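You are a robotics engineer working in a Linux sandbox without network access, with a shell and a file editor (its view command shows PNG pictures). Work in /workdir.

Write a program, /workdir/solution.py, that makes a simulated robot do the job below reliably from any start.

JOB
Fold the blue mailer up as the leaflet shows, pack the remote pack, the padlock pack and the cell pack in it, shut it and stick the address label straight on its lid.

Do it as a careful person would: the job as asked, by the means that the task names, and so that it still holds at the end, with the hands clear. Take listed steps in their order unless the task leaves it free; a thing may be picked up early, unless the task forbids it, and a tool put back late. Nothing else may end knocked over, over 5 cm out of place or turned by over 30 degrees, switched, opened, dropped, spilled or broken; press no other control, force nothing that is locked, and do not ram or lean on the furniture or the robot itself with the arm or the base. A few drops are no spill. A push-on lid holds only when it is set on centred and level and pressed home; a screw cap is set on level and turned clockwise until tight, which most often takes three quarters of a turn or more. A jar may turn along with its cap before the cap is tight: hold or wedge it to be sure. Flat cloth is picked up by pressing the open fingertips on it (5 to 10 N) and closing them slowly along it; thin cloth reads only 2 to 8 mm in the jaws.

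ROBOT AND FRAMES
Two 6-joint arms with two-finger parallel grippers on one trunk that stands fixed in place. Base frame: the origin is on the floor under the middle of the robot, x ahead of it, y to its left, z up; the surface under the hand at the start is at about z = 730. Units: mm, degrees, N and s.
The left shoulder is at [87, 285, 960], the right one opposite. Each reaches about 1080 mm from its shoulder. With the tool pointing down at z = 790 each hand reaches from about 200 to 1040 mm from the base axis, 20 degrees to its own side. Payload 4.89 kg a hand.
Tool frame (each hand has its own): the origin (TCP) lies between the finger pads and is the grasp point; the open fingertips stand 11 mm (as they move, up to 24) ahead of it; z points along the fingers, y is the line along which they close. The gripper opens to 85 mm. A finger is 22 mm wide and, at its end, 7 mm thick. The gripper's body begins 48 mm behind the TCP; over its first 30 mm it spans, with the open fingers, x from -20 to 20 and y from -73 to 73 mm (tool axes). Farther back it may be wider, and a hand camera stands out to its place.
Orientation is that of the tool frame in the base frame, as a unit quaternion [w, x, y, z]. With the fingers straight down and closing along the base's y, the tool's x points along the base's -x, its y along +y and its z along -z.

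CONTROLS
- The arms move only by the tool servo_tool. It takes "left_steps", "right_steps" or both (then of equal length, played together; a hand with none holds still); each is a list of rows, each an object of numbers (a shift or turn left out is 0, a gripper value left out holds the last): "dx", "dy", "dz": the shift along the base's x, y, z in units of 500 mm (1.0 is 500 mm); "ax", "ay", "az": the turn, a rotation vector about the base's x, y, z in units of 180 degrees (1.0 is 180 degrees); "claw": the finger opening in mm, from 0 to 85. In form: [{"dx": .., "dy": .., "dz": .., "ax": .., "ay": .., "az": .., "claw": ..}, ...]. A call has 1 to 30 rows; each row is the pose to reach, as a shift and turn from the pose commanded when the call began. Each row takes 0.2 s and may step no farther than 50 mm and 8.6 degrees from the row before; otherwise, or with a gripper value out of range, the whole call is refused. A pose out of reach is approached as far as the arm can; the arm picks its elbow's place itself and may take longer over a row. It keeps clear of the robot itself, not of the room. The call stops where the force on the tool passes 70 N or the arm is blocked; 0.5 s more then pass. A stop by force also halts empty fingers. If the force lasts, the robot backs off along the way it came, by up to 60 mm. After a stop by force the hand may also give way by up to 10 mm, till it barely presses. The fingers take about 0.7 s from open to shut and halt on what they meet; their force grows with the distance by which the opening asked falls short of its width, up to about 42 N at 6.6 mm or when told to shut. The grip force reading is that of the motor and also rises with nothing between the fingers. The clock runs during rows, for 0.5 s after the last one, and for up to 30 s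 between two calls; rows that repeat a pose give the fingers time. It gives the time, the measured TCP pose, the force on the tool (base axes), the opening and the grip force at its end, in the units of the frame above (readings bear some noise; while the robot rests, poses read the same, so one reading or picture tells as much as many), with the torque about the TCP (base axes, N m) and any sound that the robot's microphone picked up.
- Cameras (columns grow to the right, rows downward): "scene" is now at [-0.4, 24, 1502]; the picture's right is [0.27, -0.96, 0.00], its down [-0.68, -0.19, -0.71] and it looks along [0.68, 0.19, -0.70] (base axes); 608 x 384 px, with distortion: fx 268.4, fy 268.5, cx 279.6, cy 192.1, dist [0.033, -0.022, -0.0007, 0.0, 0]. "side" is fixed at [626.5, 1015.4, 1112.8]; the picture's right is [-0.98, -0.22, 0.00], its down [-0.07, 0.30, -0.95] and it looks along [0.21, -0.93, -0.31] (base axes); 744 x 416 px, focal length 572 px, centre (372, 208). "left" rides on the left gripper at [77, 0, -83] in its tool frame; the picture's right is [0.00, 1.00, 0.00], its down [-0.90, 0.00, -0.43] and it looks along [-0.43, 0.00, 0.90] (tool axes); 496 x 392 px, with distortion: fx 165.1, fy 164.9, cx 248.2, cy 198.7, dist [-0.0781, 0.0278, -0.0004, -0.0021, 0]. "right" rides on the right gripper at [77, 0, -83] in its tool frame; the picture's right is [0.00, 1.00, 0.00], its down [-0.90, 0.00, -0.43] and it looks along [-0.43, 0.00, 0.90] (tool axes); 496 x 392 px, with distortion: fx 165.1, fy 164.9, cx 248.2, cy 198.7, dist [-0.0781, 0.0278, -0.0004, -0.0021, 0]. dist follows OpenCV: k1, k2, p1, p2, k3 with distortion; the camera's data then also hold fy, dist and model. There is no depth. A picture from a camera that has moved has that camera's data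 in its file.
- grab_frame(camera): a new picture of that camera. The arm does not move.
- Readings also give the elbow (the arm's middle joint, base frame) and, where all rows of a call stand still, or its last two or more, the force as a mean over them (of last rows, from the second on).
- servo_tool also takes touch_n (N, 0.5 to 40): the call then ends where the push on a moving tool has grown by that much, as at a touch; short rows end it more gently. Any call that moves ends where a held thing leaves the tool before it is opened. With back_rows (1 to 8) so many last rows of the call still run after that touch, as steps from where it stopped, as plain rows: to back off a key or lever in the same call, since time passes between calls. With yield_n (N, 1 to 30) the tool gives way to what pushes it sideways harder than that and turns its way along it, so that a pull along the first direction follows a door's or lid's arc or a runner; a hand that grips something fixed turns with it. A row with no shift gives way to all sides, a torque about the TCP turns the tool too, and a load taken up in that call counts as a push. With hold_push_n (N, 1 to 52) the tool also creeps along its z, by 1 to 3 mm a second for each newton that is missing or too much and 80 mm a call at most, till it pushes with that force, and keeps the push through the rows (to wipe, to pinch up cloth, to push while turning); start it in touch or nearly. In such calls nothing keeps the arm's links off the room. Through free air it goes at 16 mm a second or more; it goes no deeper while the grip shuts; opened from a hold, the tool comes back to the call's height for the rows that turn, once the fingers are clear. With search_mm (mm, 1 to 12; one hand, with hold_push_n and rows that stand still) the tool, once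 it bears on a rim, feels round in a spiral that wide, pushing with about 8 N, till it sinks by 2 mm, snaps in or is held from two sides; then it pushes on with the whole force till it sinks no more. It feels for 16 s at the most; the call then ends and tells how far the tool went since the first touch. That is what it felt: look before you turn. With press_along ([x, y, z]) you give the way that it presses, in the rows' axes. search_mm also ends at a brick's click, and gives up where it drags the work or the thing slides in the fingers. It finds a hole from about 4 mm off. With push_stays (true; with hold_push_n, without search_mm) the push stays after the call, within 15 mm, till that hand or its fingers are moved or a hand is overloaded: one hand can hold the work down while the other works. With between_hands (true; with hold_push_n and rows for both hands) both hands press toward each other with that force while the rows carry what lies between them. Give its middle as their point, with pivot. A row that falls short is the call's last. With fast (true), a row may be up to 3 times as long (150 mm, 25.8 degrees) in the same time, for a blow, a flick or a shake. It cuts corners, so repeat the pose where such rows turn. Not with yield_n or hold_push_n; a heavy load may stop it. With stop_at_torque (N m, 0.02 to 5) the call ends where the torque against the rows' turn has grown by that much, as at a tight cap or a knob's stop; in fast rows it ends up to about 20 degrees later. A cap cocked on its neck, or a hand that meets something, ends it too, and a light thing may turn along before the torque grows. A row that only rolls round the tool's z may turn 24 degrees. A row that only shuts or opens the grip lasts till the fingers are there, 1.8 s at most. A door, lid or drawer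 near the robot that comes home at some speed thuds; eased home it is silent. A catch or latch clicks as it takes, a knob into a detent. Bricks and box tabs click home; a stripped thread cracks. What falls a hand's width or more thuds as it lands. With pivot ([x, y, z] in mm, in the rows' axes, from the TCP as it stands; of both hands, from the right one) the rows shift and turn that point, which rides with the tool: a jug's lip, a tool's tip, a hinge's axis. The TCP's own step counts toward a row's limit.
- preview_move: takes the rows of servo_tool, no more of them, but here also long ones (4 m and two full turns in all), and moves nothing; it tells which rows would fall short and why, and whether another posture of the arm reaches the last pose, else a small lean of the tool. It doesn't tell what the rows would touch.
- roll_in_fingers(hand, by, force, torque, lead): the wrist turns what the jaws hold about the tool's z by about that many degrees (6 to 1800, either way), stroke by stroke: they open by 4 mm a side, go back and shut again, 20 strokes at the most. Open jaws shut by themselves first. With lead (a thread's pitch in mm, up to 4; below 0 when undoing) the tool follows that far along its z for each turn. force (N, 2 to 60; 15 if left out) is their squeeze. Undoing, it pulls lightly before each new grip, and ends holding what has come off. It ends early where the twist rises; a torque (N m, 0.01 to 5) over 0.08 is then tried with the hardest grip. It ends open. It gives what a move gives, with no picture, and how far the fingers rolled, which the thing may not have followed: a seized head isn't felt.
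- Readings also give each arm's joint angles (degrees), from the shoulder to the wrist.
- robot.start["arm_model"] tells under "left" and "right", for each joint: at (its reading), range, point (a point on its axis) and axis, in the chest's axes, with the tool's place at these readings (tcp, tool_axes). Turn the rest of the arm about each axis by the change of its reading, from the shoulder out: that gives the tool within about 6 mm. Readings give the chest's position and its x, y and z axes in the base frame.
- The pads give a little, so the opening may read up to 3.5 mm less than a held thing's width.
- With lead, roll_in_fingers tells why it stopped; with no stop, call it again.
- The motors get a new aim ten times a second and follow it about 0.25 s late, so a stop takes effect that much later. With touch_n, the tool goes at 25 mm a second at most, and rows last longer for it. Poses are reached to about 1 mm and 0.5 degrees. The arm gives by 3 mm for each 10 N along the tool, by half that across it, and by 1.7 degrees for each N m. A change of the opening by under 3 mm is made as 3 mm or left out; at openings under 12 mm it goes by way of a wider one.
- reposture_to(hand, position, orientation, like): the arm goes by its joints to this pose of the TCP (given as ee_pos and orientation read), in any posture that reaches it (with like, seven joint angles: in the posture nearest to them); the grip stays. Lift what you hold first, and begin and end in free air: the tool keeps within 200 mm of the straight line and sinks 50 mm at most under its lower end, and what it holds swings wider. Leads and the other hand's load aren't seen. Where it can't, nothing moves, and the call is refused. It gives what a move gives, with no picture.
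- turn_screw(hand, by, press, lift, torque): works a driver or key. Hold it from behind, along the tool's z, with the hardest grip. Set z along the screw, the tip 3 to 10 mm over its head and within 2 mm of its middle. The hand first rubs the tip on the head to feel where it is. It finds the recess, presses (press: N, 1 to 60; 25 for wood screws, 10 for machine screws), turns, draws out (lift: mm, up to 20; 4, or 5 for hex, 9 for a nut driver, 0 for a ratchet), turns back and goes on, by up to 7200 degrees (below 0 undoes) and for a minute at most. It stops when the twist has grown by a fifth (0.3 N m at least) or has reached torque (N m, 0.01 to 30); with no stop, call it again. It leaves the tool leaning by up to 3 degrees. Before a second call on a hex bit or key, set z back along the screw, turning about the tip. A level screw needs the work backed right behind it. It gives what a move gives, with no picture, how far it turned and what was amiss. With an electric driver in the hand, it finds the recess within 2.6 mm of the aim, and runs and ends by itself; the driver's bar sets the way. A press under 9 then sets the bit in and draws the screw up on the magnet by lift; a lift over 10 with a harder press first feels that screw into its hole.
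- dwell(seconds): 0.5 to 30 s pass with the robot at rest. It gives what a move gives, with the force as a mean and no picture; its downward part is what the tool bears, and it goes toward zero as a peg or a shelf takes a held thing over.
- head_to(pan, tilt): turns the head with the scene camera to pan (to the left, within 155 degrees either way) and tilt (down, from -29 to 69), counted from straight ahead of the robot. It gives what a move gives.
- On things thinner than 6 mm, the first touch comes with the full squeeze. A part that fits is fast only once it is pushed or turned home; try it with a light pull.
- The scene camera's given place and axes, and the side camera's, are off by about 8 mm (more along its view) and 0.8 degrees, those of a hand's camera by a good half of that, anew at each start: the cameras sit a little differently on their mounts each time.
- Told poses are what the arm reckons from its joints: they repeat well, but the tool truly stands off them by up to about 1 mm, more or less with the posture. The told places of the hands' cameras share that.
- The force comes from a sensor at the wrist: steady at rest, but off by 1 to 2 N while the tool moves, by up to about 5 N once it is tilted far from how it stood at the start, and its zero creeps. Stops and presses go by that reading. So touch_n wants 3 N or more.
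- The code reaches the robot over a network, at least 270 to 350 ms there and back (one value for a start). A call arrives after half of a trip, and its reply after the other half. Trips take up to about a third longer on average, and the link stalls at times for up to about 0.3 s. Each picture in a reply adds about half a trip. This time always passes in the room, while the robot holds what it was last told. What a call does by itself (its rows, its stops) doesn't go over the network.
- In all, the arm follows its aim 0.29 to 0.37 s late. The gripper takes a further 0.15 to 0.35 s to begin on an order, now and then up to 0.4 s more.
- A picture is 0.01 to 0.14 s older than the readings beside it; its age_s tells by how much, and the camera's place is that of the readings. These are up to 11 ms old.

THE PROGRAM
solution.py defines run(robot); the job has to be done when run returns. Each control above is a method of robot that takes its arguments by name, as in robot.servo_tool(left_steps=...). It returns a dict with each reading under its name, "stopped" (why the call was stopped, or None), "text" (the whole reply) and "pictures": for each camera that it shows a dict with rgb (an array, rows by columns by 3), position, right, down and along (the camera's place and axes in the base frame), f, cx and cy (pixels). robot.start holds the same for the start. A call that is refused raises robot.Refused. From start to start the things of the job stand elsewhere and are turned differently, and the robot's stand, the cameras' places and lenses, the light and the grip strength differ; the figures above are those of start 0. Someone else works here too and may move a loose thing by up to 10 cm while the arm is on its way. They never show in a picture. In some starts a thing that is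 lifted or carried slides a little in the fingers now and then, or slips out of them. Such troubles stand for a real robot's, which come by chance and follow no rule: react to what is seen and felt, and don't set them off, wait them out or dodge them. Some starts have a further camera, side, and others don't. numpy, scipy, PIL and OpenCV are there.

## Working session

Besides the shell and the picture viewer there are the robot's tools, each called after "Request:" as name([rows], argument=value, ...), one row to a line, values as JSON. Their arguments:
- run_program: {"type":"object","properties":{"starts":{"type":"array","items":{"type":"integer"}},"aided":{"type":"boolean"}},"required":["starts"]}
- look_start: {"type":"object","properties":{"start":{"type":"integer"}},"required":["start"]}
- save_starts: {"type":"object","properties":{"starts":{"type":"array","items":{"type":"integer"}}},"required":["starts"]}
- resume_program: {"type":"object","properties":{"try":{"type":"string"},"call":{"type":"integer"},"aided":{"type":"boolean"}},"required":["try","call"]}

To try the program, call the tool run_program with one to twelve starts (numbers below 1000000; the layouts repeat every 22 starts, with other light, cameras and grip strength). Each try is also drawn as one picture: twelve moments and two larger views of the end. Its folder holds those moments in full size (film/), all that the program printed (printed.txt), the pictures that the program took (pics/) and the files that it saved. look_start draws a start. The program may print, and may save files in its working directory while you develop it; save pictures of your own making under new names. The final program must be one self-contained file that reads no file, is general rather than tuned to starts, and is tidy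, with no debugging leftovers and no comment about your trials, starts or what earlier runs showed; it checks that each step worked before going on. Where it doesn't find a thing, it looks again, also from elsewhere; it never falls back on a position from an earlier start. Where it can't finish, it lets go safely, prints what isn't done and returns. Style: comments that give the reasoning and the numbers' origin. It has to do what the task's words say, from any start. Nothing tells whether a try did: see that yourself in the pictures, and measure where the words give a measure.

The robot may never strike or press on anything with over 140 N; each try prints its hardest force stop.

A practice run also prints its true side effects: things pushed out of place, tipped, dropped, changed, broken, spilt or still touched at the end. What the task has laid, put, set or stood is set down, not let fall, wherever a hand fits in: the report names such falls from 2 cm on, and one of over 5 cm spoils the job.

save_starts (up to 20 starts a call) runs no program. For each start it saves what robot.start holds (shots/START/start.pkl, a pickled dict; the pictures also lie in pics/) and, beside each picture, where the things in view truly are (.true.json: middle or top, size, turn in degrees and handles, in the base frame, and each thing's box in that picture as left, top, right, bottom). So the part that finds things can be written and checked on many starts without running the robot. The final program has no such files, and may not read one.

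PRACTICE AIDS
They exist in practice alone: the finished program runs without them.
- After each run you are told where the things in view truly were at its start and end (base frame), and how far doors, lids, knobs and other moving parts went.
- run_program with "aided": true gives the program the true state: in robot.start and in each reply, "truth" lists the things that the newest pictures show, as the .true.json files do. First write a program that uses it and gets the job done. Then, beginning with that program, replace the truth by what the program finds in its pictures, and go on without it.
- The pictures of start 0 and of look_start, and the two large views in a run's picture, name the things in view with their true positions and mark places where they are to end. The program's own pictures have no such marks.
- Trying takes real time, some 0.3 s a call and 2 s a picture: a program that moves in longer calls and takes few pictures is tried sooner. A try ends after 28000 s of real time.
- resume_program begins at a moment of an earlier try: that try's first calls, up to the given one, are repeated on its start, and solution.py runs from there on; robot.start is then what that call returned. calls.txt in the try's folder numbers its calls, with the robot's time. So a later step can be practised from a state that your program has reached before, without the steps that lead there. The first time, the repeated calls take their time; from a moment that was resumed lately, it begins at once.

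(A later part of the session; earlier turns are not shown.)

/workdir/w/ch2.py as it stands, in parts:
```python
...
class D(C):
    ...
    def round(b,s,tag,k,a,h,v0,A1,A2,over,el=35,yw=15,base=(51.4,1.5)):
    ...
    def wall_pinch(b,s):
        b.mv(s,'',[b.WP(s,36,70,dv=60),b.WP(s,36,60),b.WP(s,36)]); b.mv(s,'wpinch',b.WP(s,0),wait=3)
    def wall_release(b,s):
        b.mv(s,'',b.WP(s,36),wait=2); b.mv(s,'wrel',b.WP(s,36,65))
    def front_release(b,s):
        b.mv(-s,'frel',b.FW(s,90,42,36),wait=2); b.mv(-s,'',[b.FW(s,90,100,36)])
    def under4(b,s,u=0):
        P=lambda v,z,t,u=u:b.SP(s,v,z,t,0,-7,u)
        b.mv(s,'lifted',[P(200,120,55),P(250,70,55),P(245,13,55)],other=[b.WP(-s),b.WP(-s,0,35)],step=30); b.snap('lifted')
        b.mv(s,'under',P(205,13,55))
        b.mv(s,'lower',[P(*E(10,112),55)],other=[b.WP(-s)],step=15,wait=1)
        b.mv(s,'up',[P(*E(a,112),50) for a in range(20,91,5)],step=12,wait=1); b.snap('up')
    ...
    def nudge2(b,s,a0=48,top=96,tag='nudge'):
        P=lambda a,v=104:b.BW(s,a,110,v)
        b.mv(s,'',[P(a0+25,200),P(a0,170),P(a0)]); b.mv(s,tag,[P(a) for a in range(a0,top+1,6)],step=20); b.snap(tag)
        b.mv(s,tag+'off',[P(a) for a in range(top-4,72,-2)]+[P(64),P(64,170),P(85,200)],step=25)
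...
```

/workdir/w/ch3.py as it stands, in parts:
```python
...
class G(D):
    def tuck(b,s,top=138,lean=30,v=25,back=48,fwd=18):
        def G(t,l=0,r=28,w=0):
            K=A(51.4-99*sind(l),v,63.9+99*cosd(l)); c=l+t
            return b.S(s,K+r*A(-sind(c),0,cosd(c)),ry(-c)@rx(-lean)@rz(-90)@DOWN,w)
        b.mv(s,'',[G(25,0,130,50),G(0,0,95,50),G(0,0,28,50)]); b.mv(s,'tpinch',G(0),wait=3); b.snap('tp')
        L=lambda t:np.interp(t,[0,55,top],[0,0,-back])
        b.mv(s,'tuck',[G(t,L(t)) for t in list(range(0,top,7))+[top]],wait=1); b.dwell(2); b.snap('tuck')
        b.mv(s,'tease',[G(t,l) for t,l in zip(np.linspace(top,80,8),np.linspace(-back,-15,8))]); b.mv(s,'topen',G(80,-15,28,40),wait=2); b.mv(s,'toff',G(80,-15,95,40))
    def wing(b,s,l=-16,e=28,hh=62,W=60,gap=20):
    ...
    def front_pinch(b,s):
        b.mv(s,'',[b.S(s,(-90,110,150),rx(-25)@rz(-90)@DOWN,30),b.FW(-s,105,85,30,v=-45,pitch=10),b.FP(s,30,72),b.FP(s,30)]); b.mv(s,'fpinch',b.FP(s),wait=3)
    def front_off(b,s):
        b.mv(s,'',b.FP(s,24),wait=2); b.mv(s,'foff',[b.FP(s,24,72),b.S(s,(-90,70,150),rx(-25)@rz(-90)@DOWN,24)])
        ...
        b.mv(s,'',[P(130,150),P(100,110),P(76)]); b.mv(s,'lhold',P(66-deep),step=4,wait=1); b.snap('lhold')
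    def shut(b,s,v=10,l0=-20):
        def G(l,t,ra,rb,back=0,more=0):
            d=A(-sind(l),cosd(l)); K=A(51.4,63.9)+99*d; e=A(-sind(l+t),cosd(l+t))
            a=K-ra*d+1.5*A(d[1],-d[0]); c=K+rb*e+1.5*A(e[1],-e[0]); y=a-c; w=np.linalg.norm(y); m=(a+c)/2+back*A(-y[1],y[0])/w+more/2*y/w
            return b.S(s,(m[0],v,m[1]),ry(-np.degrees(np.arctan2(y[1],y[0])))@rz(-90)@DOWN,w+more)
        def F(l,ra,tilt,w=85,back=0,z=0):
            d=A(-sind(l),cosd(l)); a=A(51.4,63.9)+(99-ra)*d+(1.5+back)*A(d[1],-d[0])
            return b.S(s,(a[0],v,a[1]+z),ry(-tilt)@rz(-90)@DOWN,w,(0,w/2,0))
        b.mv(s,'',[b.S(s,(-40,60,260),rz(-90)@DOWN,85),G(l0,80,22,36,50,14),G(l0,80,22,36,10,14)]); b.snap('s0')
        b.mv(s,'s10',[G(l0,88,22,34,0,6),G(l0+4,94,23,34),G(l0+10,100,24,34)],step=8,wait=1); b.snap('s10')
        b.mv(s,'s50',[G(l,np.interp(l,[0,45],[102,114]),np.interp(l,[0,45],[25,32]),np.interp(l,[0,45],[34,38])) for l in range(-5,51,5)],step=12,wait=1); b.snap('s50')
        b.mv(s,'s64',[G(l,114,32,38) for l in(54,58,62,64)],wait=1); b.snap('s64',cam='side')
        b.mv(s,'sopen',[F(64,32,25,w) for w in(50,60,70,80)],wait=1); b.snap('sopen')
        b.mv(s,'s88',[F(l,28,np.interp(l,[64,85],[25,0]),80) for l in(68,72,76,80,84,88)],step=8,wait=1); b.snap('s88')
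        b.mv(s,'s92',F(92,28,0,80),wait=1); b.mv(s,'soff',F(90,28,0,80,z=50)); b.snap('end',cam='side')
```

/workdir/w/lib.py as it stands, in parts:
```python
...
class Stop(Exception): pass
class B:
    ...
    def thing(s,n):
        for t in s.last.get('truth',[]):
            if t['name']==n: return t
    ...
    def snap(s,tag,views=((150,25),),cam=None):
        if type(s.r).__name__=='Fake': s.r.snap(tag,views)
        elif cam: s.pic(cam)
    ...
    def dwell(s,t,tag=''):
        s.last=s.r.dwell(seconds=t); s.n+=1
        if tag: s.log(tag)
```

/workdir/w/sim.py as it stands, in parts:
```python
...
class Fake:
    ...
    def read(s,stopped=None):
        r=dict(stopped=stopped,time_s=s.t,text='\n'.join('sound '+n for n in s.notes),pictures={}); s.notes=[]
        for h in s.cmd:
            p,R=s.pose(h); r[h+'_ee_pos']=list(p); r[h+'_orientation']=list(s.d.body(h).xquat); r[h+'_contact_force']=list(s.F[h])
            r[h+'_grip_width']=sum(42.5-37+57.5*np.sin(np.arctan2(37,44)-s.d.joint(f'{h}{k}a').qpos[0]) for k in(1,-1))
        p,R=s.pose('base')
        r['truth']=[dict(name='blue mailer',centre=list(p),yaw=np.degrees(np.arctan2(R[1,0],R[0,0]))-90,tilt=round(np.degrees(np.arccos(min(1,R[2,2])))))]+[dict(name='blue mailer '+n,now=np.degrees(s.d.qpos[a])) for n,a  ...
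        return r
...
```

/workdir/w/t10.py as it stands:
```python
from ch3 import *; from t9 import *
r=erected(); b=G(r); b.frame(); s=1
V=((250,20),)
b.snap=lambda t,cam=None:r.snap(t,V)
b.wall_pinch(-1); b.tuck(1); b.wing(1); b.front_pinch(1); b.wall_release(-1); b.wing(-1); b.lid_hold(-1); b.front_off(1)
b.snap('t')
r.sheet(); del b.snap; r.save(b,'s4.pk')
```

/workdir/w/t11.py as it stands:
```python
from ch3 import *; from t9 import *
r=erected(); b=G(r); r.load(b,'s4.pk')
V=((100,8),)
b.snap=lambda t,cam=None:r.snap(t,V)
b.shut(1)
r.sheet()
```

View /workdir/w/m.jpg

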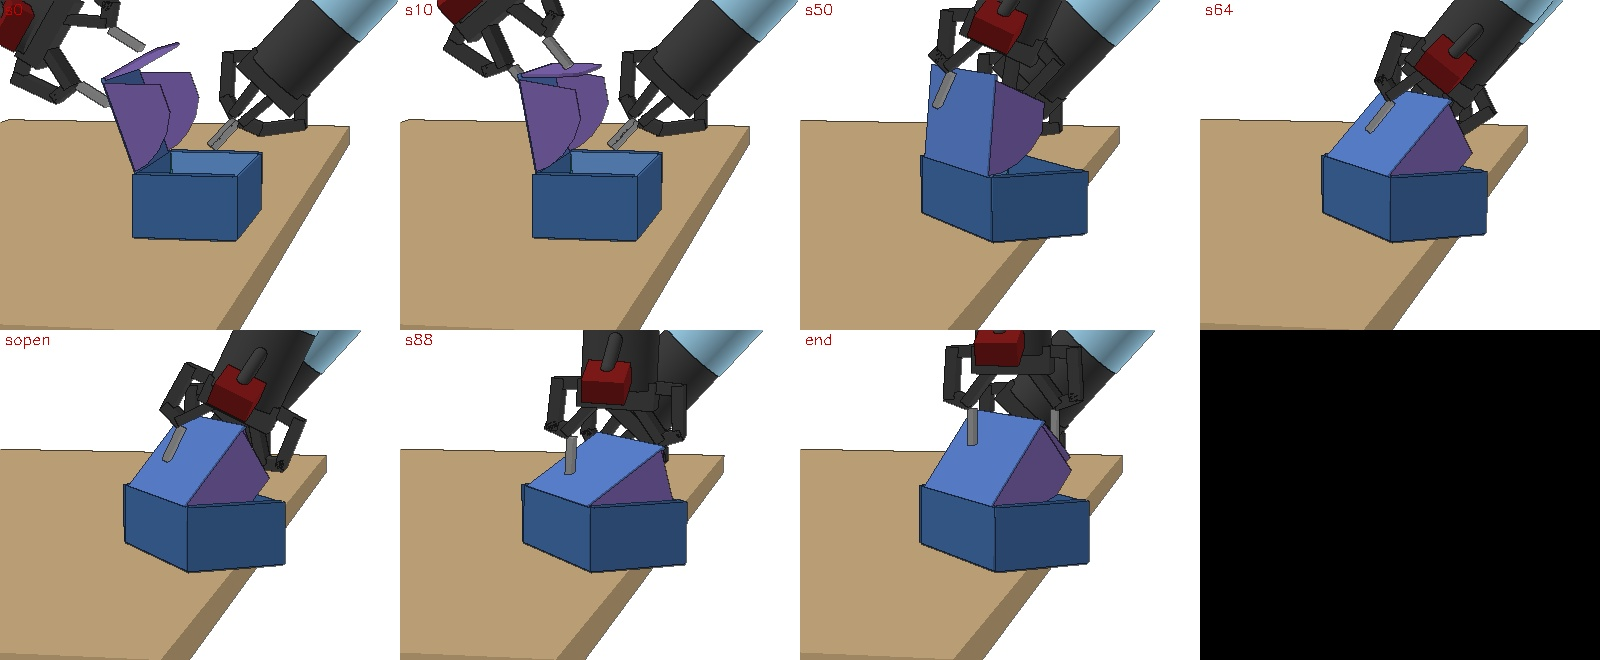

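```bash
cd /workdir/w; python - <<'E'
s=open('ch3.py').read()
i=s.index('    def shut')
s=s[:i]+'''    def shut(b,s,v=0,l0=-20):
        def G(l,t,rb,tilt,w=None,up=0):
            d=A(-sind(l),cosd(l)); K=A(51.4,63.9)+99*d; e=A(-sind(l+t),cosd(l+t)); n=A(d[1],-d[0]); y=dirv(tilt)
            c=K+rb*e+1.5*A(e[1],-e[0])+A(0,up); w=w or min(55,(1.5-(c-K)@n)/(y@n))
            return b.S(s,(c[0],v,c[1]),ry(-tilt)@rz(-90)@DOWN,w,(0,-w/2,0))
        def F(l,ra,tilt,w=85,back=0,z=0):
            d=A(-sind(l),cosd(l)); a=A(51.4,63.9)+(99-ra)*d+(1.5+back)*A(d[1],-d[0])
            return b.S(s,(a[0],v,a[1]+z),ry(-tilt)@rz(-90)@DOWN,w,(0,w/2,0))
        b.mv(s,'',[b.S(s,(-20,40,260),rz(-90)@DOWN,55),G(l0,80,24,0,55,40),G(l0,80,24,0,55,10)]); b.snap('s0')
        b.mv(s,'s10',[G(l0+2,86,24,0,55,2),G(l0+6,94,25,0,55,1),G(l0+12,98,26,0,55)],step=6,wait=1); b.snap('s10')
        b.mv(s,'s20',[G(l,100,28,0,50) for l in range(-5,21,5)],step=10,wait=1); b.snap('s20')
        b.mv(s,'s50',[G(l,np.interp(l,[20,48],[100,114]),np.interp(l,[20,48],[28,38]),np.interp(l,[25,60],[0,22])) for l in range(25,51,5)],step=10,wait=1); b.snap('s50')
        b.mv(s,'s64',[G(l,114,38,np.interp(l,[25,64],[0,25])) for l in(54,58,62,64)],wait=1); b.snap('s64',cam='side')
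        b.mv(s,'sopen',[F(64,32,25,w) for w in(50,60,70,80)],wait=1); b.snap('sopen')
        b.mv(s,'s88',[F(l,28,np.interp(l,[64,85],[25,0]),80) for l in(68,72,76,80,84,88)],step=8,wait=1); b.snap('s88')
        b.mv(s,'s92',F(92,28,0,80),wait=1); b.mv(s,'soff',F(90,28,0,80,z=50)); b.snap('end',cam='side')
'''
open('ch3.py','w').write(s)
E
sed -i 's/b.lid_hold(-1); //' t10.py; python t10.py | ./fl | grep -E "sing|q[57]|gap|slack|foff|lhold"; python t11.py | ./fl
```

```text
#28 foff L(-90,70,150)F(0,0,0)w24 R(79,-177,173)F(0,0,0)w60 M(-1,-1,2)y0 LlidW=89 RlidW=86 lid=-20 tuck=80 
#30 s10 L(67,0,164)F(0,0,1)w55 R(79,-177,173)F(0,0,0)w60 M(-1,-1,2)y0 LlidW=89 RlidW=86 lid=-10 tuck=98 Lpad~tuck:1
#31 s20 L(18,0,145)F(1,0,2)w50 R(79,-177,173)F(0,0,0)w60 M(-3,-1,2)y0 LlidW=89 RlidW=86 lid=3 tuck=108 Lpad~tuck:1 Lpad~lid:2
#32 s50 L(-15,0,99)F(0,0,6)w46 R(79,-177,173)F(0,0,0)w60 M(-6,-1,2)y0 LlidW=89 RlidW=88 lid=42 tuck=122 Lpad~lid:4 Lpad~tuck:2
#33 s64 L(-19,0,81)F(0,0,6)w48 R(79,-177,173)F(0,0,0)w60 M(-5,-1,2)y0 LlidW=89 RlidW=88 lid=57 tuck=121 Lpad~lid:4 Lpad~tuck:2
#34 sopen L(-45,0,79)F(1,0,4)w80 R(79,-177,173)F(0,0,0)w60 M(-16,-1,2)y0 LlidW=89 RlidW=88 lid=53 tuck=80 Lpad~lid:6 Lpad~tuck:4
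#35 s88 L(-59,0,78)F(-1,0,26)w94 R(79,-177,173)F(0,0,0)w60 M(-21,-1,7)y0 t6 LlidW=89 RlidW=88 lid=65 tuck=57 Lpad~lid:21 Lpad~tuck:20
#36 s92 L(-59,0,72)F(0,0,24)w95 R(79,-177,173)F(0,0,0)w60 M(-21,-1,9)y0 t9 LlidW=89 RlidW=88 lid=71 tuck=54 Lpad~lid:20 Lpad~tuck:21
#37 soff L(-60,0,115)F(0,0,0)w80 R(79,-177,173)F(0,0,0)w60 M(-60,-1,2)y-0 LlidW=89 RlidW=87 lid=17 tuck=80 Lpad~lid:23 Lpad~tuck:11
```

View /workdir/w/m.jpg

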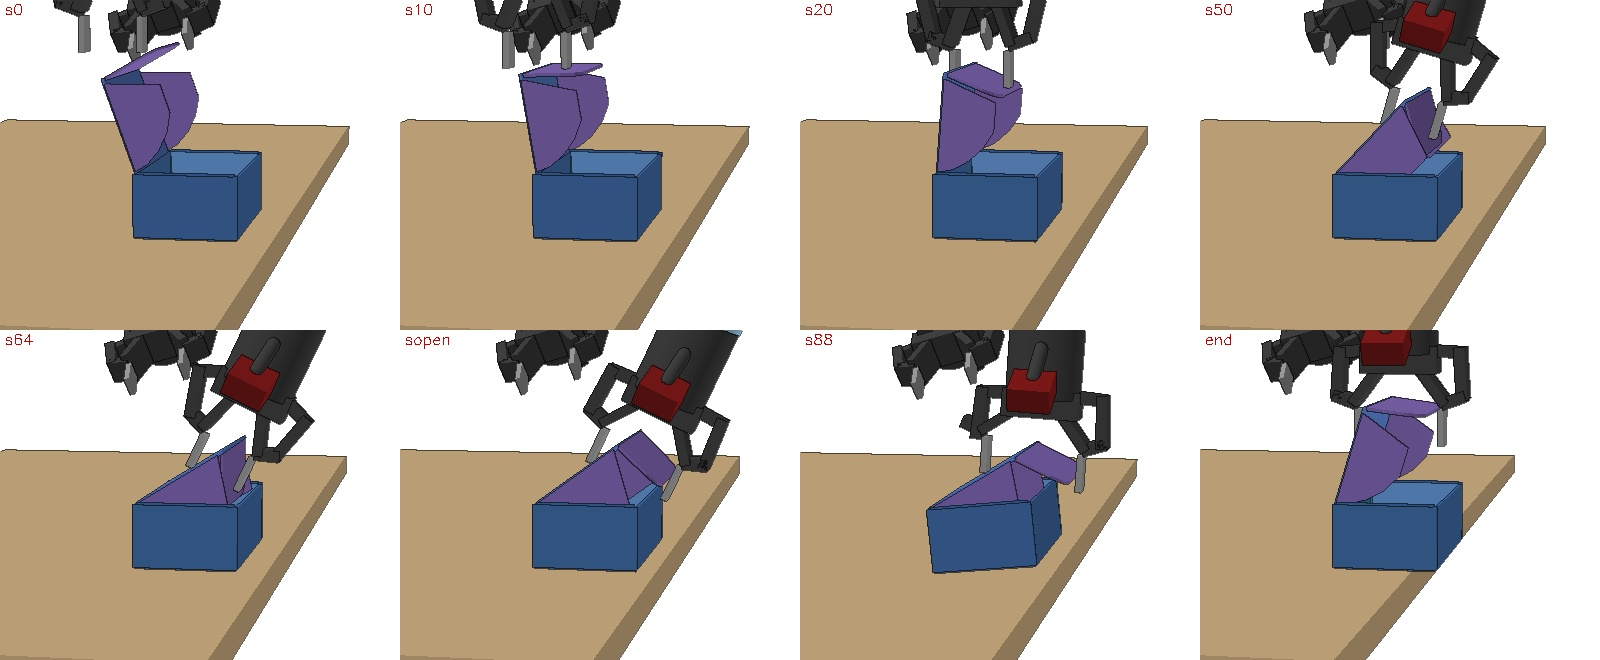

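```bash
cd /workdir/w; python - <<'E'
s=open('ch3.py').read()
i=s.index("        b.mv(s,'s64'")
s=s[:i]+'''        def H(l,uc,zc,ra=32):
            d=A(-sind(l),cosd(l)); y=A(51.4,63.9)+(99-ra)*d+1.5*A(d[1],-d[0])-A(uc,zc); w=np.linalg.norm(y)
            return b.S(s,(uc,v,zc),ry(-np.degrees(np.arctan2(y[1],y[0])))@rz(-90)@DOWN,w,(0,-w/2,0))
        b.mv(s,'s64',[H(55,-39,79),H(60,-40,75),H(65,-42,73)],step=6,wait=1); b.snap('s64',cam='side')
        b.mv(s,'s77',[H(69,-44,72),H(73,-46,71),H(77,-49,70)],step=6,wait=1); b.snap('s77',cam='side')
        b.mv(s,'sopen',[F(77,32,15,w) for w in(45,60)],wait=1); b.snap('sopen')
        b.mv(s,'s88',[F(l,30,np.interp(l,[77,86],[15,0]),60) for l in(80,84,88)],step=8,wait=1); b.snap('s88')
        b.mv(s,'s92',F(93,30,0,60),wait=1); b.mv(s,'soff',F(90,30,0,60,z=50)); b.snap('end',cam='side')
'''
open('ch3.py','w').write(s)
E
python t11.py | ./fl
```

```text
#30 s10 L(67,0,164)F(0,0,1)w55 R(79,-177,173)F(0,0,0)w60 M(-1,-1,2)y0 LlidW=89 RlidW=86 lid=-10 tuck=98 Lpad~tuck:1
#31 s20 L(18,0,145)F(1,0,2)w50 R(79,-177,173)F(0,0,0)w60 M(-3,-1,2)y0 LlidW=89 RlidW=86 lid=3 tuck=108 Lpad~tuck:1 Lpad~lid:2
#32 s50 L(-15,0,99)F(0,0,6)w46 R(79,-177,173)F(0,0,0)w60 M(-6,-1,2)y0 LlidW=89 RlidW=88 lid=42 tuck=122 Lpad~lid:4 Lpad~tuck:2
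#33 s64 L(-26,0,85)F(-1,0,5)w40 R(79,-177,173)F(0,0,0)w60 M(-11,-1,2)y0 LlidW=89 RlidW=88 lid=57 tuck=127 Lpad~lid:3 Lpad~tuck:2
#34 s77 L(-32,0,77)F(-1,0,6)w38 R(79,-177,173)F(0,0,0)w60 M(-11,-1,2)y0 LlidW=89 RlidW=88 lid=71 tuck=123 Lpad~lid:5 Lpad~tuck:2
#35 sopen L(-43,0,74)F(0,0,4)w60 R(79,-177,173)F(0,0,0)w60 M(-11,-1,2)y0 LlidW=89 RlidW=88 lid=72 tuck=103 Lpad~lid:2
#36 s88 L(-48,0,69)F(0,0,4)w60 R(79,-177,173)F(0,0,0)w60 M(-12,-1,2)y0 LlidW=89 RlidW=88 lid=85 tuck=94 Lpad~lid:2
#37 s92 L(-48,0,64)F(-1,0,7)w60 R(79,-177,173)F(0,0,0)w60 M(-12,-1,2)y0 LlidW=89 RlidW=88 lid=90 tuck=89 Lpad~lid:4
#38 soff L(-48,0,115)F(0,0,0)w60 R(79,-177,173)F(0,0,0)w60 M(-25,-1,2)y0 t1 LlidW=89 RlidW=88 lid=40 tuck=83 Lpad~lid:1
```

View /workdir/w/m.jpg

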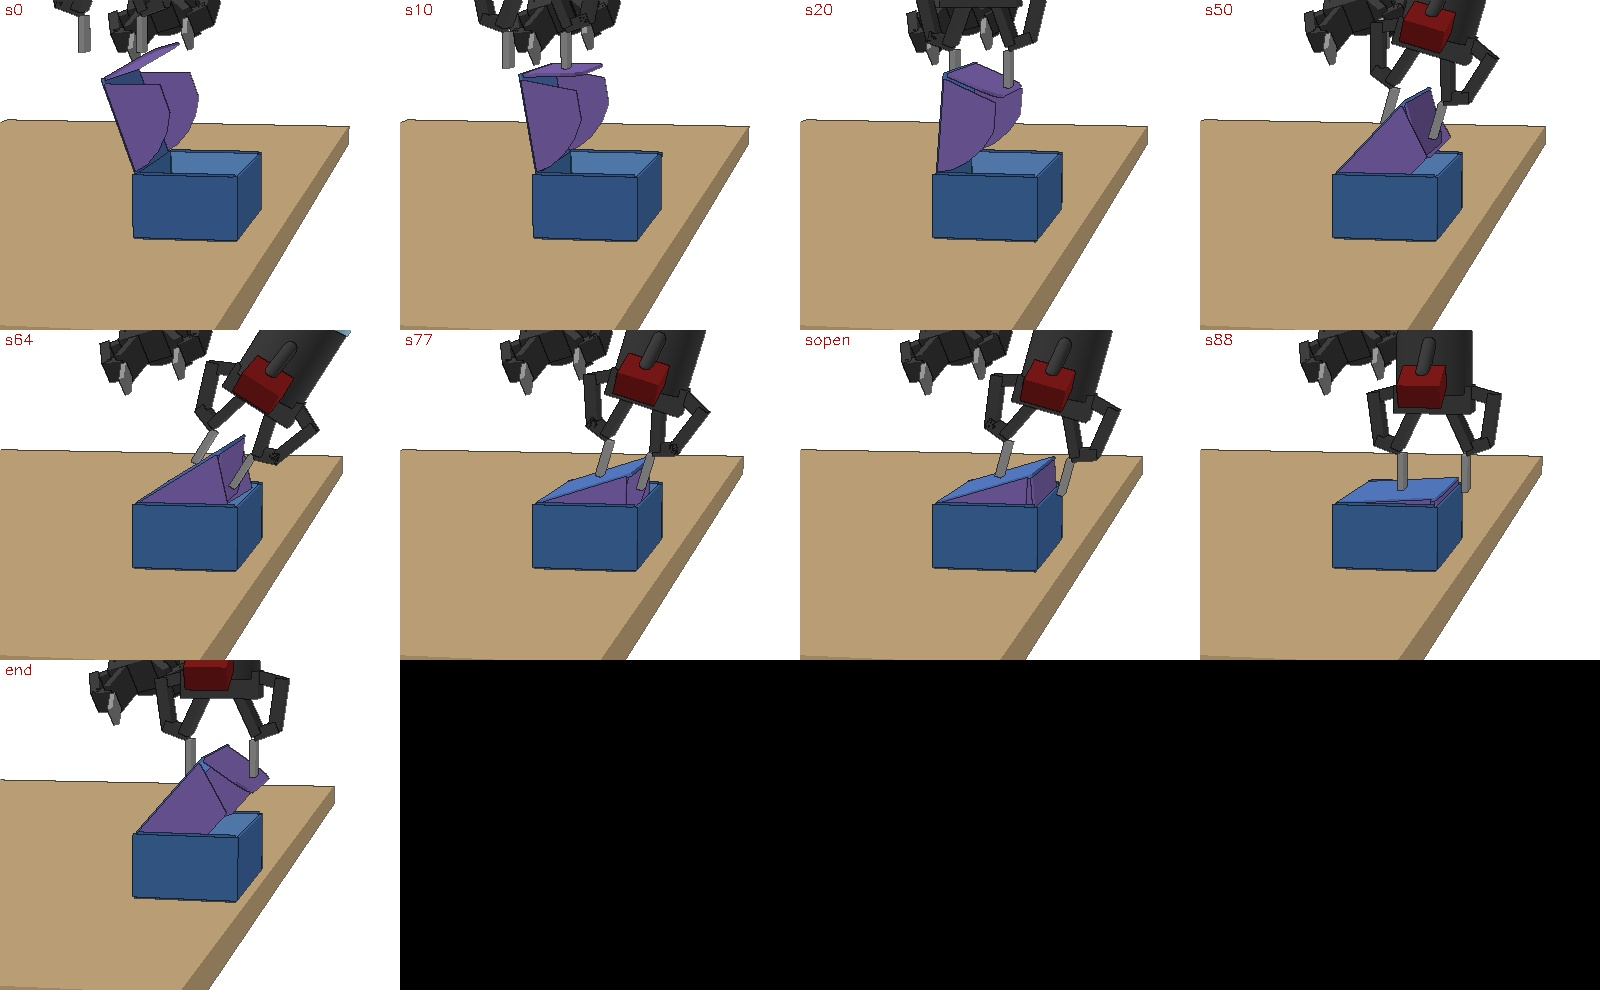

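```bash
cd /workdir
cat >> w/ch3.py <<'E'
    def ang(b,name):
        t=b.thing('blue mailer '+name); return t['now'] if t else None
    def top_press(b,s):
        b.mv(s,'',b.SP(s,88,72,0,0),wait=3)
        for z in (60,57,54,51):
            r=b.mv(s,f'top{z}',b.SP(s,88,z,0,0),step=4,wait=1)
            if 'click' in r['text']: break
        b.mv(s,'off',b.SP(s,88,85,0,0)); return 'click' in r['text']
    def roll4(b,s):
        def I(x,r=45):
            t=min(x*.85,95); return A(93.4,64.5)+6.6*dirv(90+t)+r*dirv(90+x)+1.5*dirv(x)
        def two(x,z1,r=45):
            p=I(x,r); d=p-A(94.9,z1); return b.SP(s,*p,np.degrees(np.arctan2(d[1],-d[0])),np.linalg.norm(d),-np.linalg.norm(d)/2)
        b.mv(s,'open',[b.SP(s,*I(0),52,w,-w/2-7) for w in(10,20,30,40,50,60,68)],wait=1)
        b.mv(s,'x50',[b.SP(s,*I(x),52,68,-34-7*(x<40)) for x in (10,20,30,40,50)],step=10)
        b.mv(s,'two',[two(60,42)],wait=1)
        b.mv(s,'x135',[two(x,z) for x,z in((70,43),(80,43),(90,43),(100,42),(110,40),(120,37),(135,33))],step=6,astep=5,wait=1)
        b.mv(s,'down',b.SP(s,95-17,9,0,34),step=8,wait=1)
        for w in (26,18,10,0): b.mv(s,f'w{w}',b.SP(s,95-max(w,9.6)/2,9,0,w),wait=2)
        b.dwell(2)
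        b.mv(s,'open',b.SP(s,90.1,9,0,30),wait=2)
        b.mv(s,'away',b.SP(s,90.1,85,0,30))
E
cat > solution.py <<'E'
import sys; sys.path.insert(0,'/workdir/w')
from ch3 import *
def run(robot):
    b=G(robot); b.O=A(686,200,730); b.F=rz(-1); b.claw['left']=0; s=-1
    try:
        m=b.thing('blue mailer'); b.O[:2]=m['centre'][:2]; b.O-=b.F@A(4,1,0); b.log('start')
        if not b.top_press(s):
            b.nudge2(s); b.mv(s,'',b.SP(s,88,100,0,0))
            if not b.top_press(s): raise Stop()
        b.nudge2(s)
        b.mv(1,'f93',b.FW(s,94,42),wait=1); b.mv(1,'',b.FW(s,90,42))
        b.wall_pinch(s); b.front_release(s); s=1
        b.round(s,'bear',1,89,30,89.8,34,28,2)
        b.round(s,'fear',-1,89,30,89.8,34,28,2)
        b.under4(s); b.roll4(s)
        if not b.top_press(s): raise Stop()
        b.pic('side')
        m=b.thing('blue mailer'); b.O[:2]=m['centre'][:2]; b.O-=b.F@A(2,0,0)
        b.tuck(1); b.pic('side'); b.wing(1); b.front_pinch(1); b.wall_release(-1); b.wing(-1); b.front_off(1); b.pic('side')
        b.shut(1)
    except Stop: pass
E
```

```text
(no output)
```

Request:
resume_program(try="026_start2", call=70, aided=true)

```text
start 2: the program ran to its end; ended at 302 s after 45 calls; force stops 0; side effects: order box right side is still touched; order box right inner is still touched; picture: runs/027_start2/film.png
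truly, at the start (base frame, mm): blue mailer middle [773.0, 171.0, 731.0], turned -91.0 degrees; remote pack middle [723.0, -89.0, 739.0], turned -84.0 degrees; blue mailer inside top [777.0, 171.0, 733.0], turned -91.0 degrees; padlock pack middle [910.0, -1.0, 738.0], turned 45.0 degrees; cell pack middle [658.0, 10.0, 738.0], turned -90.0 degrees; address label middle [926.0, 446.0, 806.0], turned -72.0 degrees; blue mailer left front ear middle [694.0, 285.0, 731.0], turned to -0.0 degrees (shut 90.0, open 0.0); green lead middle [727.0, -170.0, 734.0]; blue mailer left inner wall middle [777.0, 365.0, 731.0], turned to -0.0 degrees (shut 90.0, open 0.0); blue mailer left wall top middle [776.0, 331.0, 731.0], turned to -0.0 degrees (shut 90.0, open 0.0); blue mailer left outer wall middle [776.0, 296.0, 731.0], turned to -0.0 degrees (shut 90.0, open 0.0); blue mailer right front ear middle [689.0, 60.0, 731.0], turned to -0.0 degrees (shut 90.0, open 0.0); blue mailer front wall middle [690.0, 173.0, 731.0], turned to 0.0 degrees (shut 90.0, open 0.0); black lead middle [726.0, -275.0, 734.0]; blue mailer right inner wall middle [769.0, -23.0, 731.0], turned to -0.0 degrees (shut 90.0, open 0.0); blue mailer right wall top middle [770.0, 11.0, 731.0], turned to -0.0 degrees (shut 90.0, open 0.0)
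truly, at the end (base frame, mm): blue mailer middle [694.0, 202.0, 732.0], turned -91.0 degrees; remote pack middle [724.0, -89.0, 739.0], turned -86.0 degrees; blue mailer inside top [698.0, 201.0, 733.0], turned -91.0 degrees; cell pack middle [606.0, 13.0, 738.0], turned -89.0 degrees; address label middle [926.0, 446.0, 806.0], turned -72.0 degrees; blue mailer right wall top middle [692.0, 112.0, 795.0], turned to 82.5 degrees (shut 90.0, open 0.0); blue mailer right inner wall middle [692.0, 115.0, 765.0], turned to 97.9 degrees (shut 90.0, open 0.0); blue mailer right outer wall middle [692.0, 108.0, 763.0], turned to 90.0 degrees (shut 90.0, open 0.0); blue mailer right front ear middle [663.0, 112.0, 762.0], turned to 89.5 degrees (shut 90.0, open 0.0); blue mailer left wall top middle [695.0, 292.0, 794.0], turned to 95.0 degrees (shut 90.0, open 0.0); blue mailer right back ear middle [721.0, 111.0, 761.0], turned to 89.5 degrees (shut 90.0, open 0.0); blue mailer left lid wing middle [748.0, 306.0, 844.0], turned to -0.7 degrees (shut 90.0, open 0.0); blue mailer left inner wall middle [695.0, 288.0, 763.0], turned to 84.4 degrees (shut 90.0, open 0.0); blue mailer left outer wall middle [695.0, 295.0, 763.0], turned to 89.6 degrees (shut 90.0, open 0.0); blue mailer left front ear middle [666.0, 292.0, 762.0], turned to 89.4 degrees (shut 90.0, open 0.0); blue mailer left back ear middle [724.0, 291.0, 761.0], turned to 89.5 degrees (shut 90.0, open 0.0)
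truly, parts that move: blue mailer left front ear turns from 90 (shut) to 0 (open) degrees: -0 at the start, -0 to 172 on the way, 89.4 at the end; blue mailer left inner wall turns from 90 (shut) to 0 (open) degrees: -0 at the start, -0 to 100 on the way, 84.4 at the end; blue mailer left wall top turns from 90 (shut) to 0 (open) degrees: -0 at the start, -0 to 99.2 on the way, 95 at the end; blue mailer left outer wall turns from 90 (shut) to 0 (open) degrees: -0 at the start, -0 to 90.4 on the way, 89.6 at the end; blue mailer right front ear turns from 90 (shut) to 0 (open) degrees: -0 at the start, -0 to 91.8 on the way, 89.5 at the end; blue mailer front wall turns from 90 (shut) to 0 (open) degrees: 0 at the start, 0 to 91.2 on the way, 88 at the end; blue mailer right inner wall turns from 90 (shut) to 0 (open) degrees: -0 at the start, -0 to 109.7 on the way, 97.9 at the end; blue mailer right wall top turns from 90 (shut) to 0 (open) degrees: -0 at the start, -0 to 83.6 on the way, 82.5 at the end
```

```bash
cd /workdir; w/lg | w/fl
```

```text
/workdir/runs/027_start2
#0 start L(-49,34,46)F(0,-1,1)w3 R(0,-90,85)F(0,1,0)w30 M(4,1,2)y-1 RI=108 RT=71 b=81 f=89
#2 top60 L(-49,34,46)F(1,0,-1)w3 R(1,-87,67)F(-3,-1,11)w0 M(4,1,2)y-1 RI=103 RT=76 b=82 f=89
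#3 top57 L(-49,34,46)F(0,0,-1)w3 R(1,-87,66)F(-2,1,15)w0 M(4,1,2)y-1 RI=100 RT=79 b=82 f=89
#4 top54 L(-49,34,46)F(1,0,-1)w3 R(1,-87,66)F(-3,0,21)w0 |heard: click M(4,1,2)y-1 RI=97 RT=82 b=82 f=89
#5 off L(-49,35,46)F(0,-1,0)w3 R(0,-88,85)F(0,1,-1)w0 M(3,2,2)y-1 RI=96 RT=84 b=88 f=89
#7 nudge L(-49,35,46)F(-2,0,0)w3 R(53,-104,113)F(1,-1,0)w0 M(2,1,2)y-1 t1 RI=96 RT=84 RlidW=8 lid=5
#8 nudgeoff L(-49,34,46)F(0,-1,0)w3 R(75,-201,111)F(0,1,0)w0 M(3,1,2)y-1 RT=84 f=90
#9 f93 L(-48,35,46)F(-1,-2,7)w4 R(74,-200,111)F(0,1,0)w0 M(3,2,1)y-1 RT=84 f=91
#12 wpinch L(-51,35,46)F(1,-2,7)w3 R(-5,-90,32)F(-1,2,-1)w10 M(2,1,2)y-1 RI=97 RT=83 f=89
#13 frel L(-52,35,43)F(0,-1,0)w36 R(-5,-90,32)F(0,0,-1)w10 M(2,1,2)y-1 RI=97 RT=83 f=89
#16 bear90 L(24,92,32)F(0,-1,0)w0 R(-5,-90,32)F(0,-1,-1)w10 M(1,1,2)y-1 LbE=96 RI=97 RT=83
#17 bear L(38,60,32)F(-2,-2,-1)w0 R(-5,-90,32)F(1,-1,-1)w10 M(3,0,2)y-2 LbE=172 RI=97 RT=83 b=90
#18 bearoff L(16,160,57)F(0,-3,-1)w0 R(-5,-90,32)F(0,0,-1)w10 M(2,1,2)y-1 RI=97 RT=83
#20 fear90 L(-24,92,31)F(0,-1,0)w0 R(-5,-90,32)F(0,-1,0)w10 M(3,0,2)y-2 LfE=97 RI=97 RT=83
#21 fear L(-38,60,31)F(3,-1,0)w0 R(-6,-90,32)F(-3,-2,0)w10 M(-1,1,2)y0 LfE=172 RI=97 RT=83 f=88
#22 fearoff L(-16,160,57)F(1,-2,-1)w0 R(-5,-90,32)F(0,0,-1)w10 M(2,1,2)y-1 LfE=92 RI=97 RT=83 f=88
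#23 lifted L(0,249,7)F(0,-3,0)w0 R(-5,-91,67)F(-1,0,-2)w10 M(2,0,36)y-1 RI=97 RT=83 f=88
#24 under L(0,209,7)F(0,-2,0)w0 R(-5,-91,67)F(0,0,-1)w10 M(2,0,35)y-1 RI=97 RT=83 f=88
#25 lower L(0,208,13)F(0,-2,-1)w0 R(-5,-90,32)F(0,0,0)w10 M(2,1,3)y-1 t1 LI=5 LO=10 LT=5 RI=97 RT=83 f=88
#26 up L(0,100,107)F(0,-1,-1)w0 R(-5,-90,32)F(0,0,0)w10 M(2,1,2)y-1 LI=6 LO=84 LT=6 LfE=92 RI=97 RT=83
#27 open L(0,121,84)F(0,-2,0)w68 R(-5,-90,32)F(0,-1,-1)w10 M(2,1,2)y-1 LI=4 LO=86 LT=5 LfE=92 RI=97 RT=83
#28 x50 L(0,77,73)F(0,0,0)w68 R(-5,-91,32)F(-1,-2,-1)w10 M(2,0,2)y-1 LI=13 LT=35 LfE=92 RI=97 RT=83
#29 two L(0,73,68)F(1,-1,1)w68 R(-5,-90,32)F(0,-1,-1)w10 M(2,1,2)y-1 LI=13 LT=45 LfE=92 RI=97 RT=83
#30 x135 L(0,74,34)F(0,1,2)w42 R(-4,-90,32)F(0,-1,-1)w10 M(3,0,2)y-2 LI=32 LT=99 RI=98 RT=83
#31 down L(0,78,9)F(0,-1,2)w34 R(-5,-90,32)F(0,0,-1)w10 M(3,1,2)y-1 LI=56 LT=99 RI=98 RT=83
#32 w26 L(0,82,9)F(0,0,1)w28 R(-5,-90,32)F(0,0,-1)w10 M(3,0,2)y-1 LI=76 LT=86 RI=98 RT=83
#33 w18 L(0,86,8)F(0,1,1)w18 R(-5,-91,32)F(0,-1,-1)w10 M(3,0,2)y-1 LI=97 LT=74 RI=98 RT=83
#34   (left) L(0,90,9)F(0,0,0)w13 R(-5,-90,32)F(0,0,0)w10 STOP:stopped in row 3 (left hand): the held thing left the tool;  M(3,1,2)y-1 LI=100 LT=79 RI=98 RT=83
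#35 w10 L(0,90,9)F(-1,0,0)w10 R(-4,-90,32)F(0,-1,0)w10 M(3,0,2)y-1 LI=100 LT=80 RI=98 RT=83
#36 w0 L(0,91,9)F(-1,1,1)w9 R(-5,-90,32)F(0,-1,0)w10 |heard: click M(3,0,2)y-1 LI=100 LT=81 RI=98 RT=83
#38 open L(0,90,9)F(0,-1,0)w30 R(-4,-90,32)F(0,1,-1)w10 M(3,1,2)y-1 LI=98 LT=81 RI=98 RT=83
#39 away L(0,90,85)F(0,0,-1)w30 R(-5,-90,32)F(0,0,-1)w10 M(2,1,2)y-1 LI=98 LT=81 RI=98 RT=83
#41 top60 L(1,88,65)F(-3,-1,11)w0 R(-5,-90,32)F(1,0,-1)w10 M(2,1,2)y-1 RI=98 RT=83
#42 top57 L(1,88,65)F(-2,-2,16)w0 R(-5,-90,32)F(1,1,0)w10 M(2,1,2)y-1 LI=84 LT=95 RI=98 RT=83
#43 top54 L(1,88,65)F(-3,-2,21)w0 R(-5,-90,33)F(0,1,-1)w10 M(2,1,2)y-1 LI=84 LT=95 RI=98 RT=83
#44 top51 L(1,88,65)F(-5,-2,28)w0 R(-5,-90,33)F(1,1,0)w10 M(2,1,2)y-1 LI=84 LT=95 RI=98 RT=83
#45 off L(0,88,85)F(-1,0,0)w0 R(-5,-90,32)F(-1,0,-2)w10 M(2,1,2)y-1 LI=84 LT=95 RI=98 RT=82
```

```bash
cd /workdir
cat > solution.py <<'E'
import sys; sys.path.insert(0,'/workdir/w')
from ch3 import *
def run(robot):
    b=G(robot); b.O=A(686,200,730); b.F=rz(-1); b.claw['right']=0; s=-1
    try:
        m=b.thing('blue mailer'); b.O[:2]=m['centre'][:2]; b.O-=b.F@A(2,0,0); b.log('start')
        b.mv(1,'',b.SP(1,110,200,0,0))
        b.tuck(1); b.pic('side'); b.wing(1); b.front_pinch(1); b.wall_release(-1); b.wing(-1); b.front_off(1); b.pic('side')
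        b.shut(1)
    except Stop: pass
E
tail -2 runs/027_start2/calls.txt
```

```text
114 300.4 s servo_tool
115 301.5 s servo_tool
```

Request:
resume_program(try="027_start2", call=115, aided=true)

```text
start 2: the program ran to its end; ended at 409 s after 42 calls; force stops 0; side effects: none; picture: runs/028_start2/film.png
truly, at the start (base frame, mm): blue mailer middle [773.0, 171.0, 731.0], turned -91.0 degrees; remote pack middle [723.0, -89.0, 739.0], turned -84.0 degrees; blue mailer inside top [777.0, 171.0, 733.0], turned -91.0 degrees; padlock pack middle [910.0, -1.0, 738.0], turned 45.0 degrees; cell pack middle [658.0, 10.0, 738.0], turned -90.0 degrees; address label middle [926.0, 446.0, 806.0], turned -72.0 degrees; blue mailer left front ear middle [694.0, 285.0, 731.0], turned to -0.0 degrees (shut 90.0, open 0.0); green lead middle [727.0, -170.0, 734.0]; blue mailer left inner wall middle [777.0, 365.0, 731.0], turned to -0.0 degrees (shut 90.0, open 0.0); blue mailer left wall top middle [776.0, 331.0, 731.0], turned to -0.0 degrees (shut 90.0, open 0.0); blue mailer left outer wall middle [776.0, 296.0, 731.0], turned to -0.0 degrees (shut 90.0, open 0.0); blue mailer right front ear middle [689.0, 60.0, 731.0], turned to -0.0 degrees (shut 90.0, open 0.0); blue mailer front wall middle [690.0, 173.0, 731.0], turned to 0.0 degrees (shut 90.0, open 0.0); black lead middle [726.0, -275.0, 734.0]; blue mailer right inner wall middle [769.0, -23.0, 731.0], turned to -0.0 degrees (shut 90.0, open 0.0); blue mailer right wall top middle [770.0, 11.0, 731.0], turned to -0.0 degrees (shut 90.0, open 0.0)
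truly, at the end (base frame, mm): blue mailer middle [685.0, 203.0, 731.0], turned -91.0 degrees; remote pack middle [724.0, -89.0, 739.0], turned -86.0 degrees; blue mailer inside top [689.0, 203.0, 733.0], turned -91.0 degrees; padlock pack middle [910.0, -1.0, 738.0], turned 45.0 degrees; cell pack middle [606.0, 13.0, 738.0], turned -89.0 degrees; address label middle [926.0, 446.0, 806.0], turned -72.0 degrees; blue mailer lid middle [686.0, 203.0, 792.0], turned to 91.5 degrees (shut 90.0, open 0.0); blue mailer front wall middle [634.0, 203.0, 763.0], turned to 89.2 degrees (shut 90.0, open 0.0); blue mailer right wall top middle [684.0, 112.0, 795.0], turned to 80.6 degrees (shut 90.0, open 0.0); blue mailer left wall top middle [687.0, 293.0, 794.0], turned to 94.7 degrees (shut 90.0, open 0.0); blue mailer right lid wing middle [686.0, 120.0, 769.0], turned to 89.1 degrees (shut 90.0, open 0.0); blue mailer left lid wing middle [688.0, 285.0, 769.0], turned to 89.0 degrees (shut 90.0, open 0.0); blue mailer back wall middle [736.0, 202.0, 763.0], turned to 91.2 degrees (shut 90.0, open 0.0); blue mailer left front ear middle [657.0, 293.0, 762.0], turned to 89.4 degrees (shut 90.0, open 0.0); blue mailer right inner wall middle [684.0, 116.0, 765.0], turned to 98.6 degrees (shut 90.0, open 0.0); blue mailer left inner wall middle [687.0, 289.0, 763.0], turned to 84.6 degrees (shut 90.0, open 0.0)
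truly, parts that move: blue mailer left front ear turns from 90 (shut) to 0 (open) degrees: -0 at the start, -0 to 172 on the way, 89.4 at the end; blue mailer left inner wall turns from 90 (shut) to 0 (open) degrees: -0 at the start, -0 to 100 on the way, 84.6 at the end; blue mailer left wall top turns from 90 (shut) to 0 (open) degrees: -0 at the start, -0 to 99.2 on the way, 94.7 at the end; blue mailer left outer wall turns from 90 (shut) to 0 (open) degrees: -0 at the start, -0 to 90.4 on the way, 89.6 at the end; blue mailer right front ear turns from 90 (shut) to 0 (open) degrees: -0 at the start, -0 to 89.8 on the way, 89.5 at the end; blue mailer front wall turns from 90 (shut) to 0 (open) degrees: 0 at the start, 0 to 91.2 on the way, 89.2 at the end; blue mailer right inner wall turns from 90 (shut) to 0 (open) degrees: -0 at the start, -0 to 108.2 on the way, 98.6 at the end; blue mailer right wall top turns from 90 (shut) to 0 (open) degrees: -0 at the start, -0 to 83.6 on the way, 80.6 at the end
```

```bash
cd /workdir; w/lg | w/fl | sed -E 's/ [LR][IT]=[0-9]+//g'
```

```text
/workdir/runs/028_start2
#0 start L(0,87,85)F(-1,0,0)w0 R(-4,-91,32)F(-1,0,-2)w10 M(2,0,2)y-1
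#3 tpinch L(51,25,192)F(1,-1,0)w3 R(-5,-91,32)F(-1,0,-1)w10 M(2,0,2)y-1 f=89
#4 tuck L(95,24,136)F(-2,-4,3)w3 R(-5,-91,32)F(-2,1,-1)w10 STOP:stopped in row 22 (left hand): the arm was blocked; the comm M(2,-1,2)y-1 b=88 lid=-41 tuckflap=134
#6 tease L(52,25,172)F(0,-5,5)w3 R(-5,-91,32)F(-2,1,-1)w10 M(2,0,2)y-1 lid=-16 tuckflap=81
#7 topen L(52,25,169)F(-2,-4,0)w40 R(-5,-91,32)F(-1,0,-1)w10 M(2,0,2)y-1 lid=-17 tuckflap=77
#8 toff L(-9,25,198)F(-1,-4,-1)w40 R(-5,-91,32)F(0,0,-1)w10 M(2,0,2)y-1 lid=-17 tuckflap=77
#12 wing90 L(61,89,115)F(1,-1,0)w60 R(-5,-91,32)F(0,-2,0)w10 M(2,-1,3)y-1 t1 LlidW=85 f=90
#13 wing130 L(69,59,113)F(0,-1,0)w60 R(-5,-91,32)F(0,-1,0)w10 M(3,-1,2)y-2 t1 LlidW=132 lid=-17 tuckflap=77
#14 wing150 L(59,57,115)F(1,-3,0)w17 R(-5,-91,32)F(-1,0,-1)w10 M(2,0,2)y-1 LlidW=154 lid=-15 tuckflap=77
#16 wingoff L(79,177,172)F(0,-3,0)w60 R(-5,-91,32)F(-1,1,-1)w10 M(2,-1,2)y-1 LlidW=88 lid=-18
#18 fpinch L(-50,40,40)F(0,-1,0)w3 R(-5,-91,32)F(-1,0,-1)w10 M(1,0,2)y-1 f=90
#20 wrel L(-51,40,40)F(0,-1,0)w3 R(-5,-90,97)F(0,0,-2)w36 M(1,0,2)y-1 f=90
#22 wing90 L(-51,40,40)F(-1,0,0)w3 R(60,-89,115)F(1,-1,-1)w60 M(1,0,2)y-1 RlidW=90 lid=-14
#23 wing130 L(-51,40,40)F(0,0,0)w3 R(68,-59,113)F(-1,-2,0)w60 M(1,1,2)y0 RlidW=132 lid=-17 tuckflap=77
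#24 wing150 L(-51,40,40)F(0,0,0)w3 R(58,-57,116)F(-1,-1,0)w21 M(1,0,2)y-1 RlidW=148 lid=-17 tuckflap=76
#26 wingoff L(-51,40,40)F(-1,-1,0)w3 R(78,-177,173)F(-1,0,-1)w61 M(1,0,2)y-1 LlidW=87 RlidW=84 lid=-18
#28 foff L(-89,70,149)F(0,-1,0)w24 R(78,-177,173)F(-1,0,-1)w61 M(1,0,2)y-1 LlidW=87 RlidW=84 tuckflap=76
#31 s10 L(67,0,163)F(0,1,2)w55 R(78,-177,173)F(0,0,-1)w61 M(1,1,2)y-1 LlidW=87 RlidW=84 lid=-7 tuckflap=99
#32 s20 L(19,0,144)F(0,0,2)w50 R(78,-177,173)F(0,0,-1)w61 M(1,1,1)y-1 LlidW=87 RlidW=84 lid=14 tuckflap=103
#33 s50 L(-14,0,98)F(-1,0,5)w44 R(78,-177,173)F(0,1,-1)w61 M(0,1,1)y-1 LlidW=88 RlidW=88 lid=46 tuckflap=116
#34 s64 L(-25,0,83)F(-1,-1,3)w38 R(78,-177,173)F(0,0,-1)w61 M(-2,0,1)y-1 LlidW=88 RlidW=88 lid=62 tuckflap=117
#36 s77 L(-31,0,75)F(-2,0,2)w38 R(78,-177,173)F(-1,0,-1)w61 M(-1,1,1)y-1 LlidW=89 lid=75 tuckflap=102
#38 sopen L(-42,0,72)F(-1,-1,2)w61 R(78,-177,173)F(0,1,-1)w61 M(-3,0,1)y-1 LlidW=89 lid=74 tuckflap=102
#39 s88 L(-47,0,68)F(0,0,3)w61 R(78,-177,173)F(0,0,-1)w61 M(-6,1,1)y-1 LlidW=89 lid=86 tuckflap=93
#40 s92 L(-47,0,63)F(-1,1,4)w61 R(78,-177,173)F(0,0,-1)w61 M(-6,1,1)y-1 LlidW=89 lid=92 tuckflap=88
#41 soff L(-47,0,114)F(0,0,-1)w61 R(78,-177,173)F(-1,0,-1)w61 M(-6,1,1)y-1 LlidW=89 lid=92 tuckflap=88
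```

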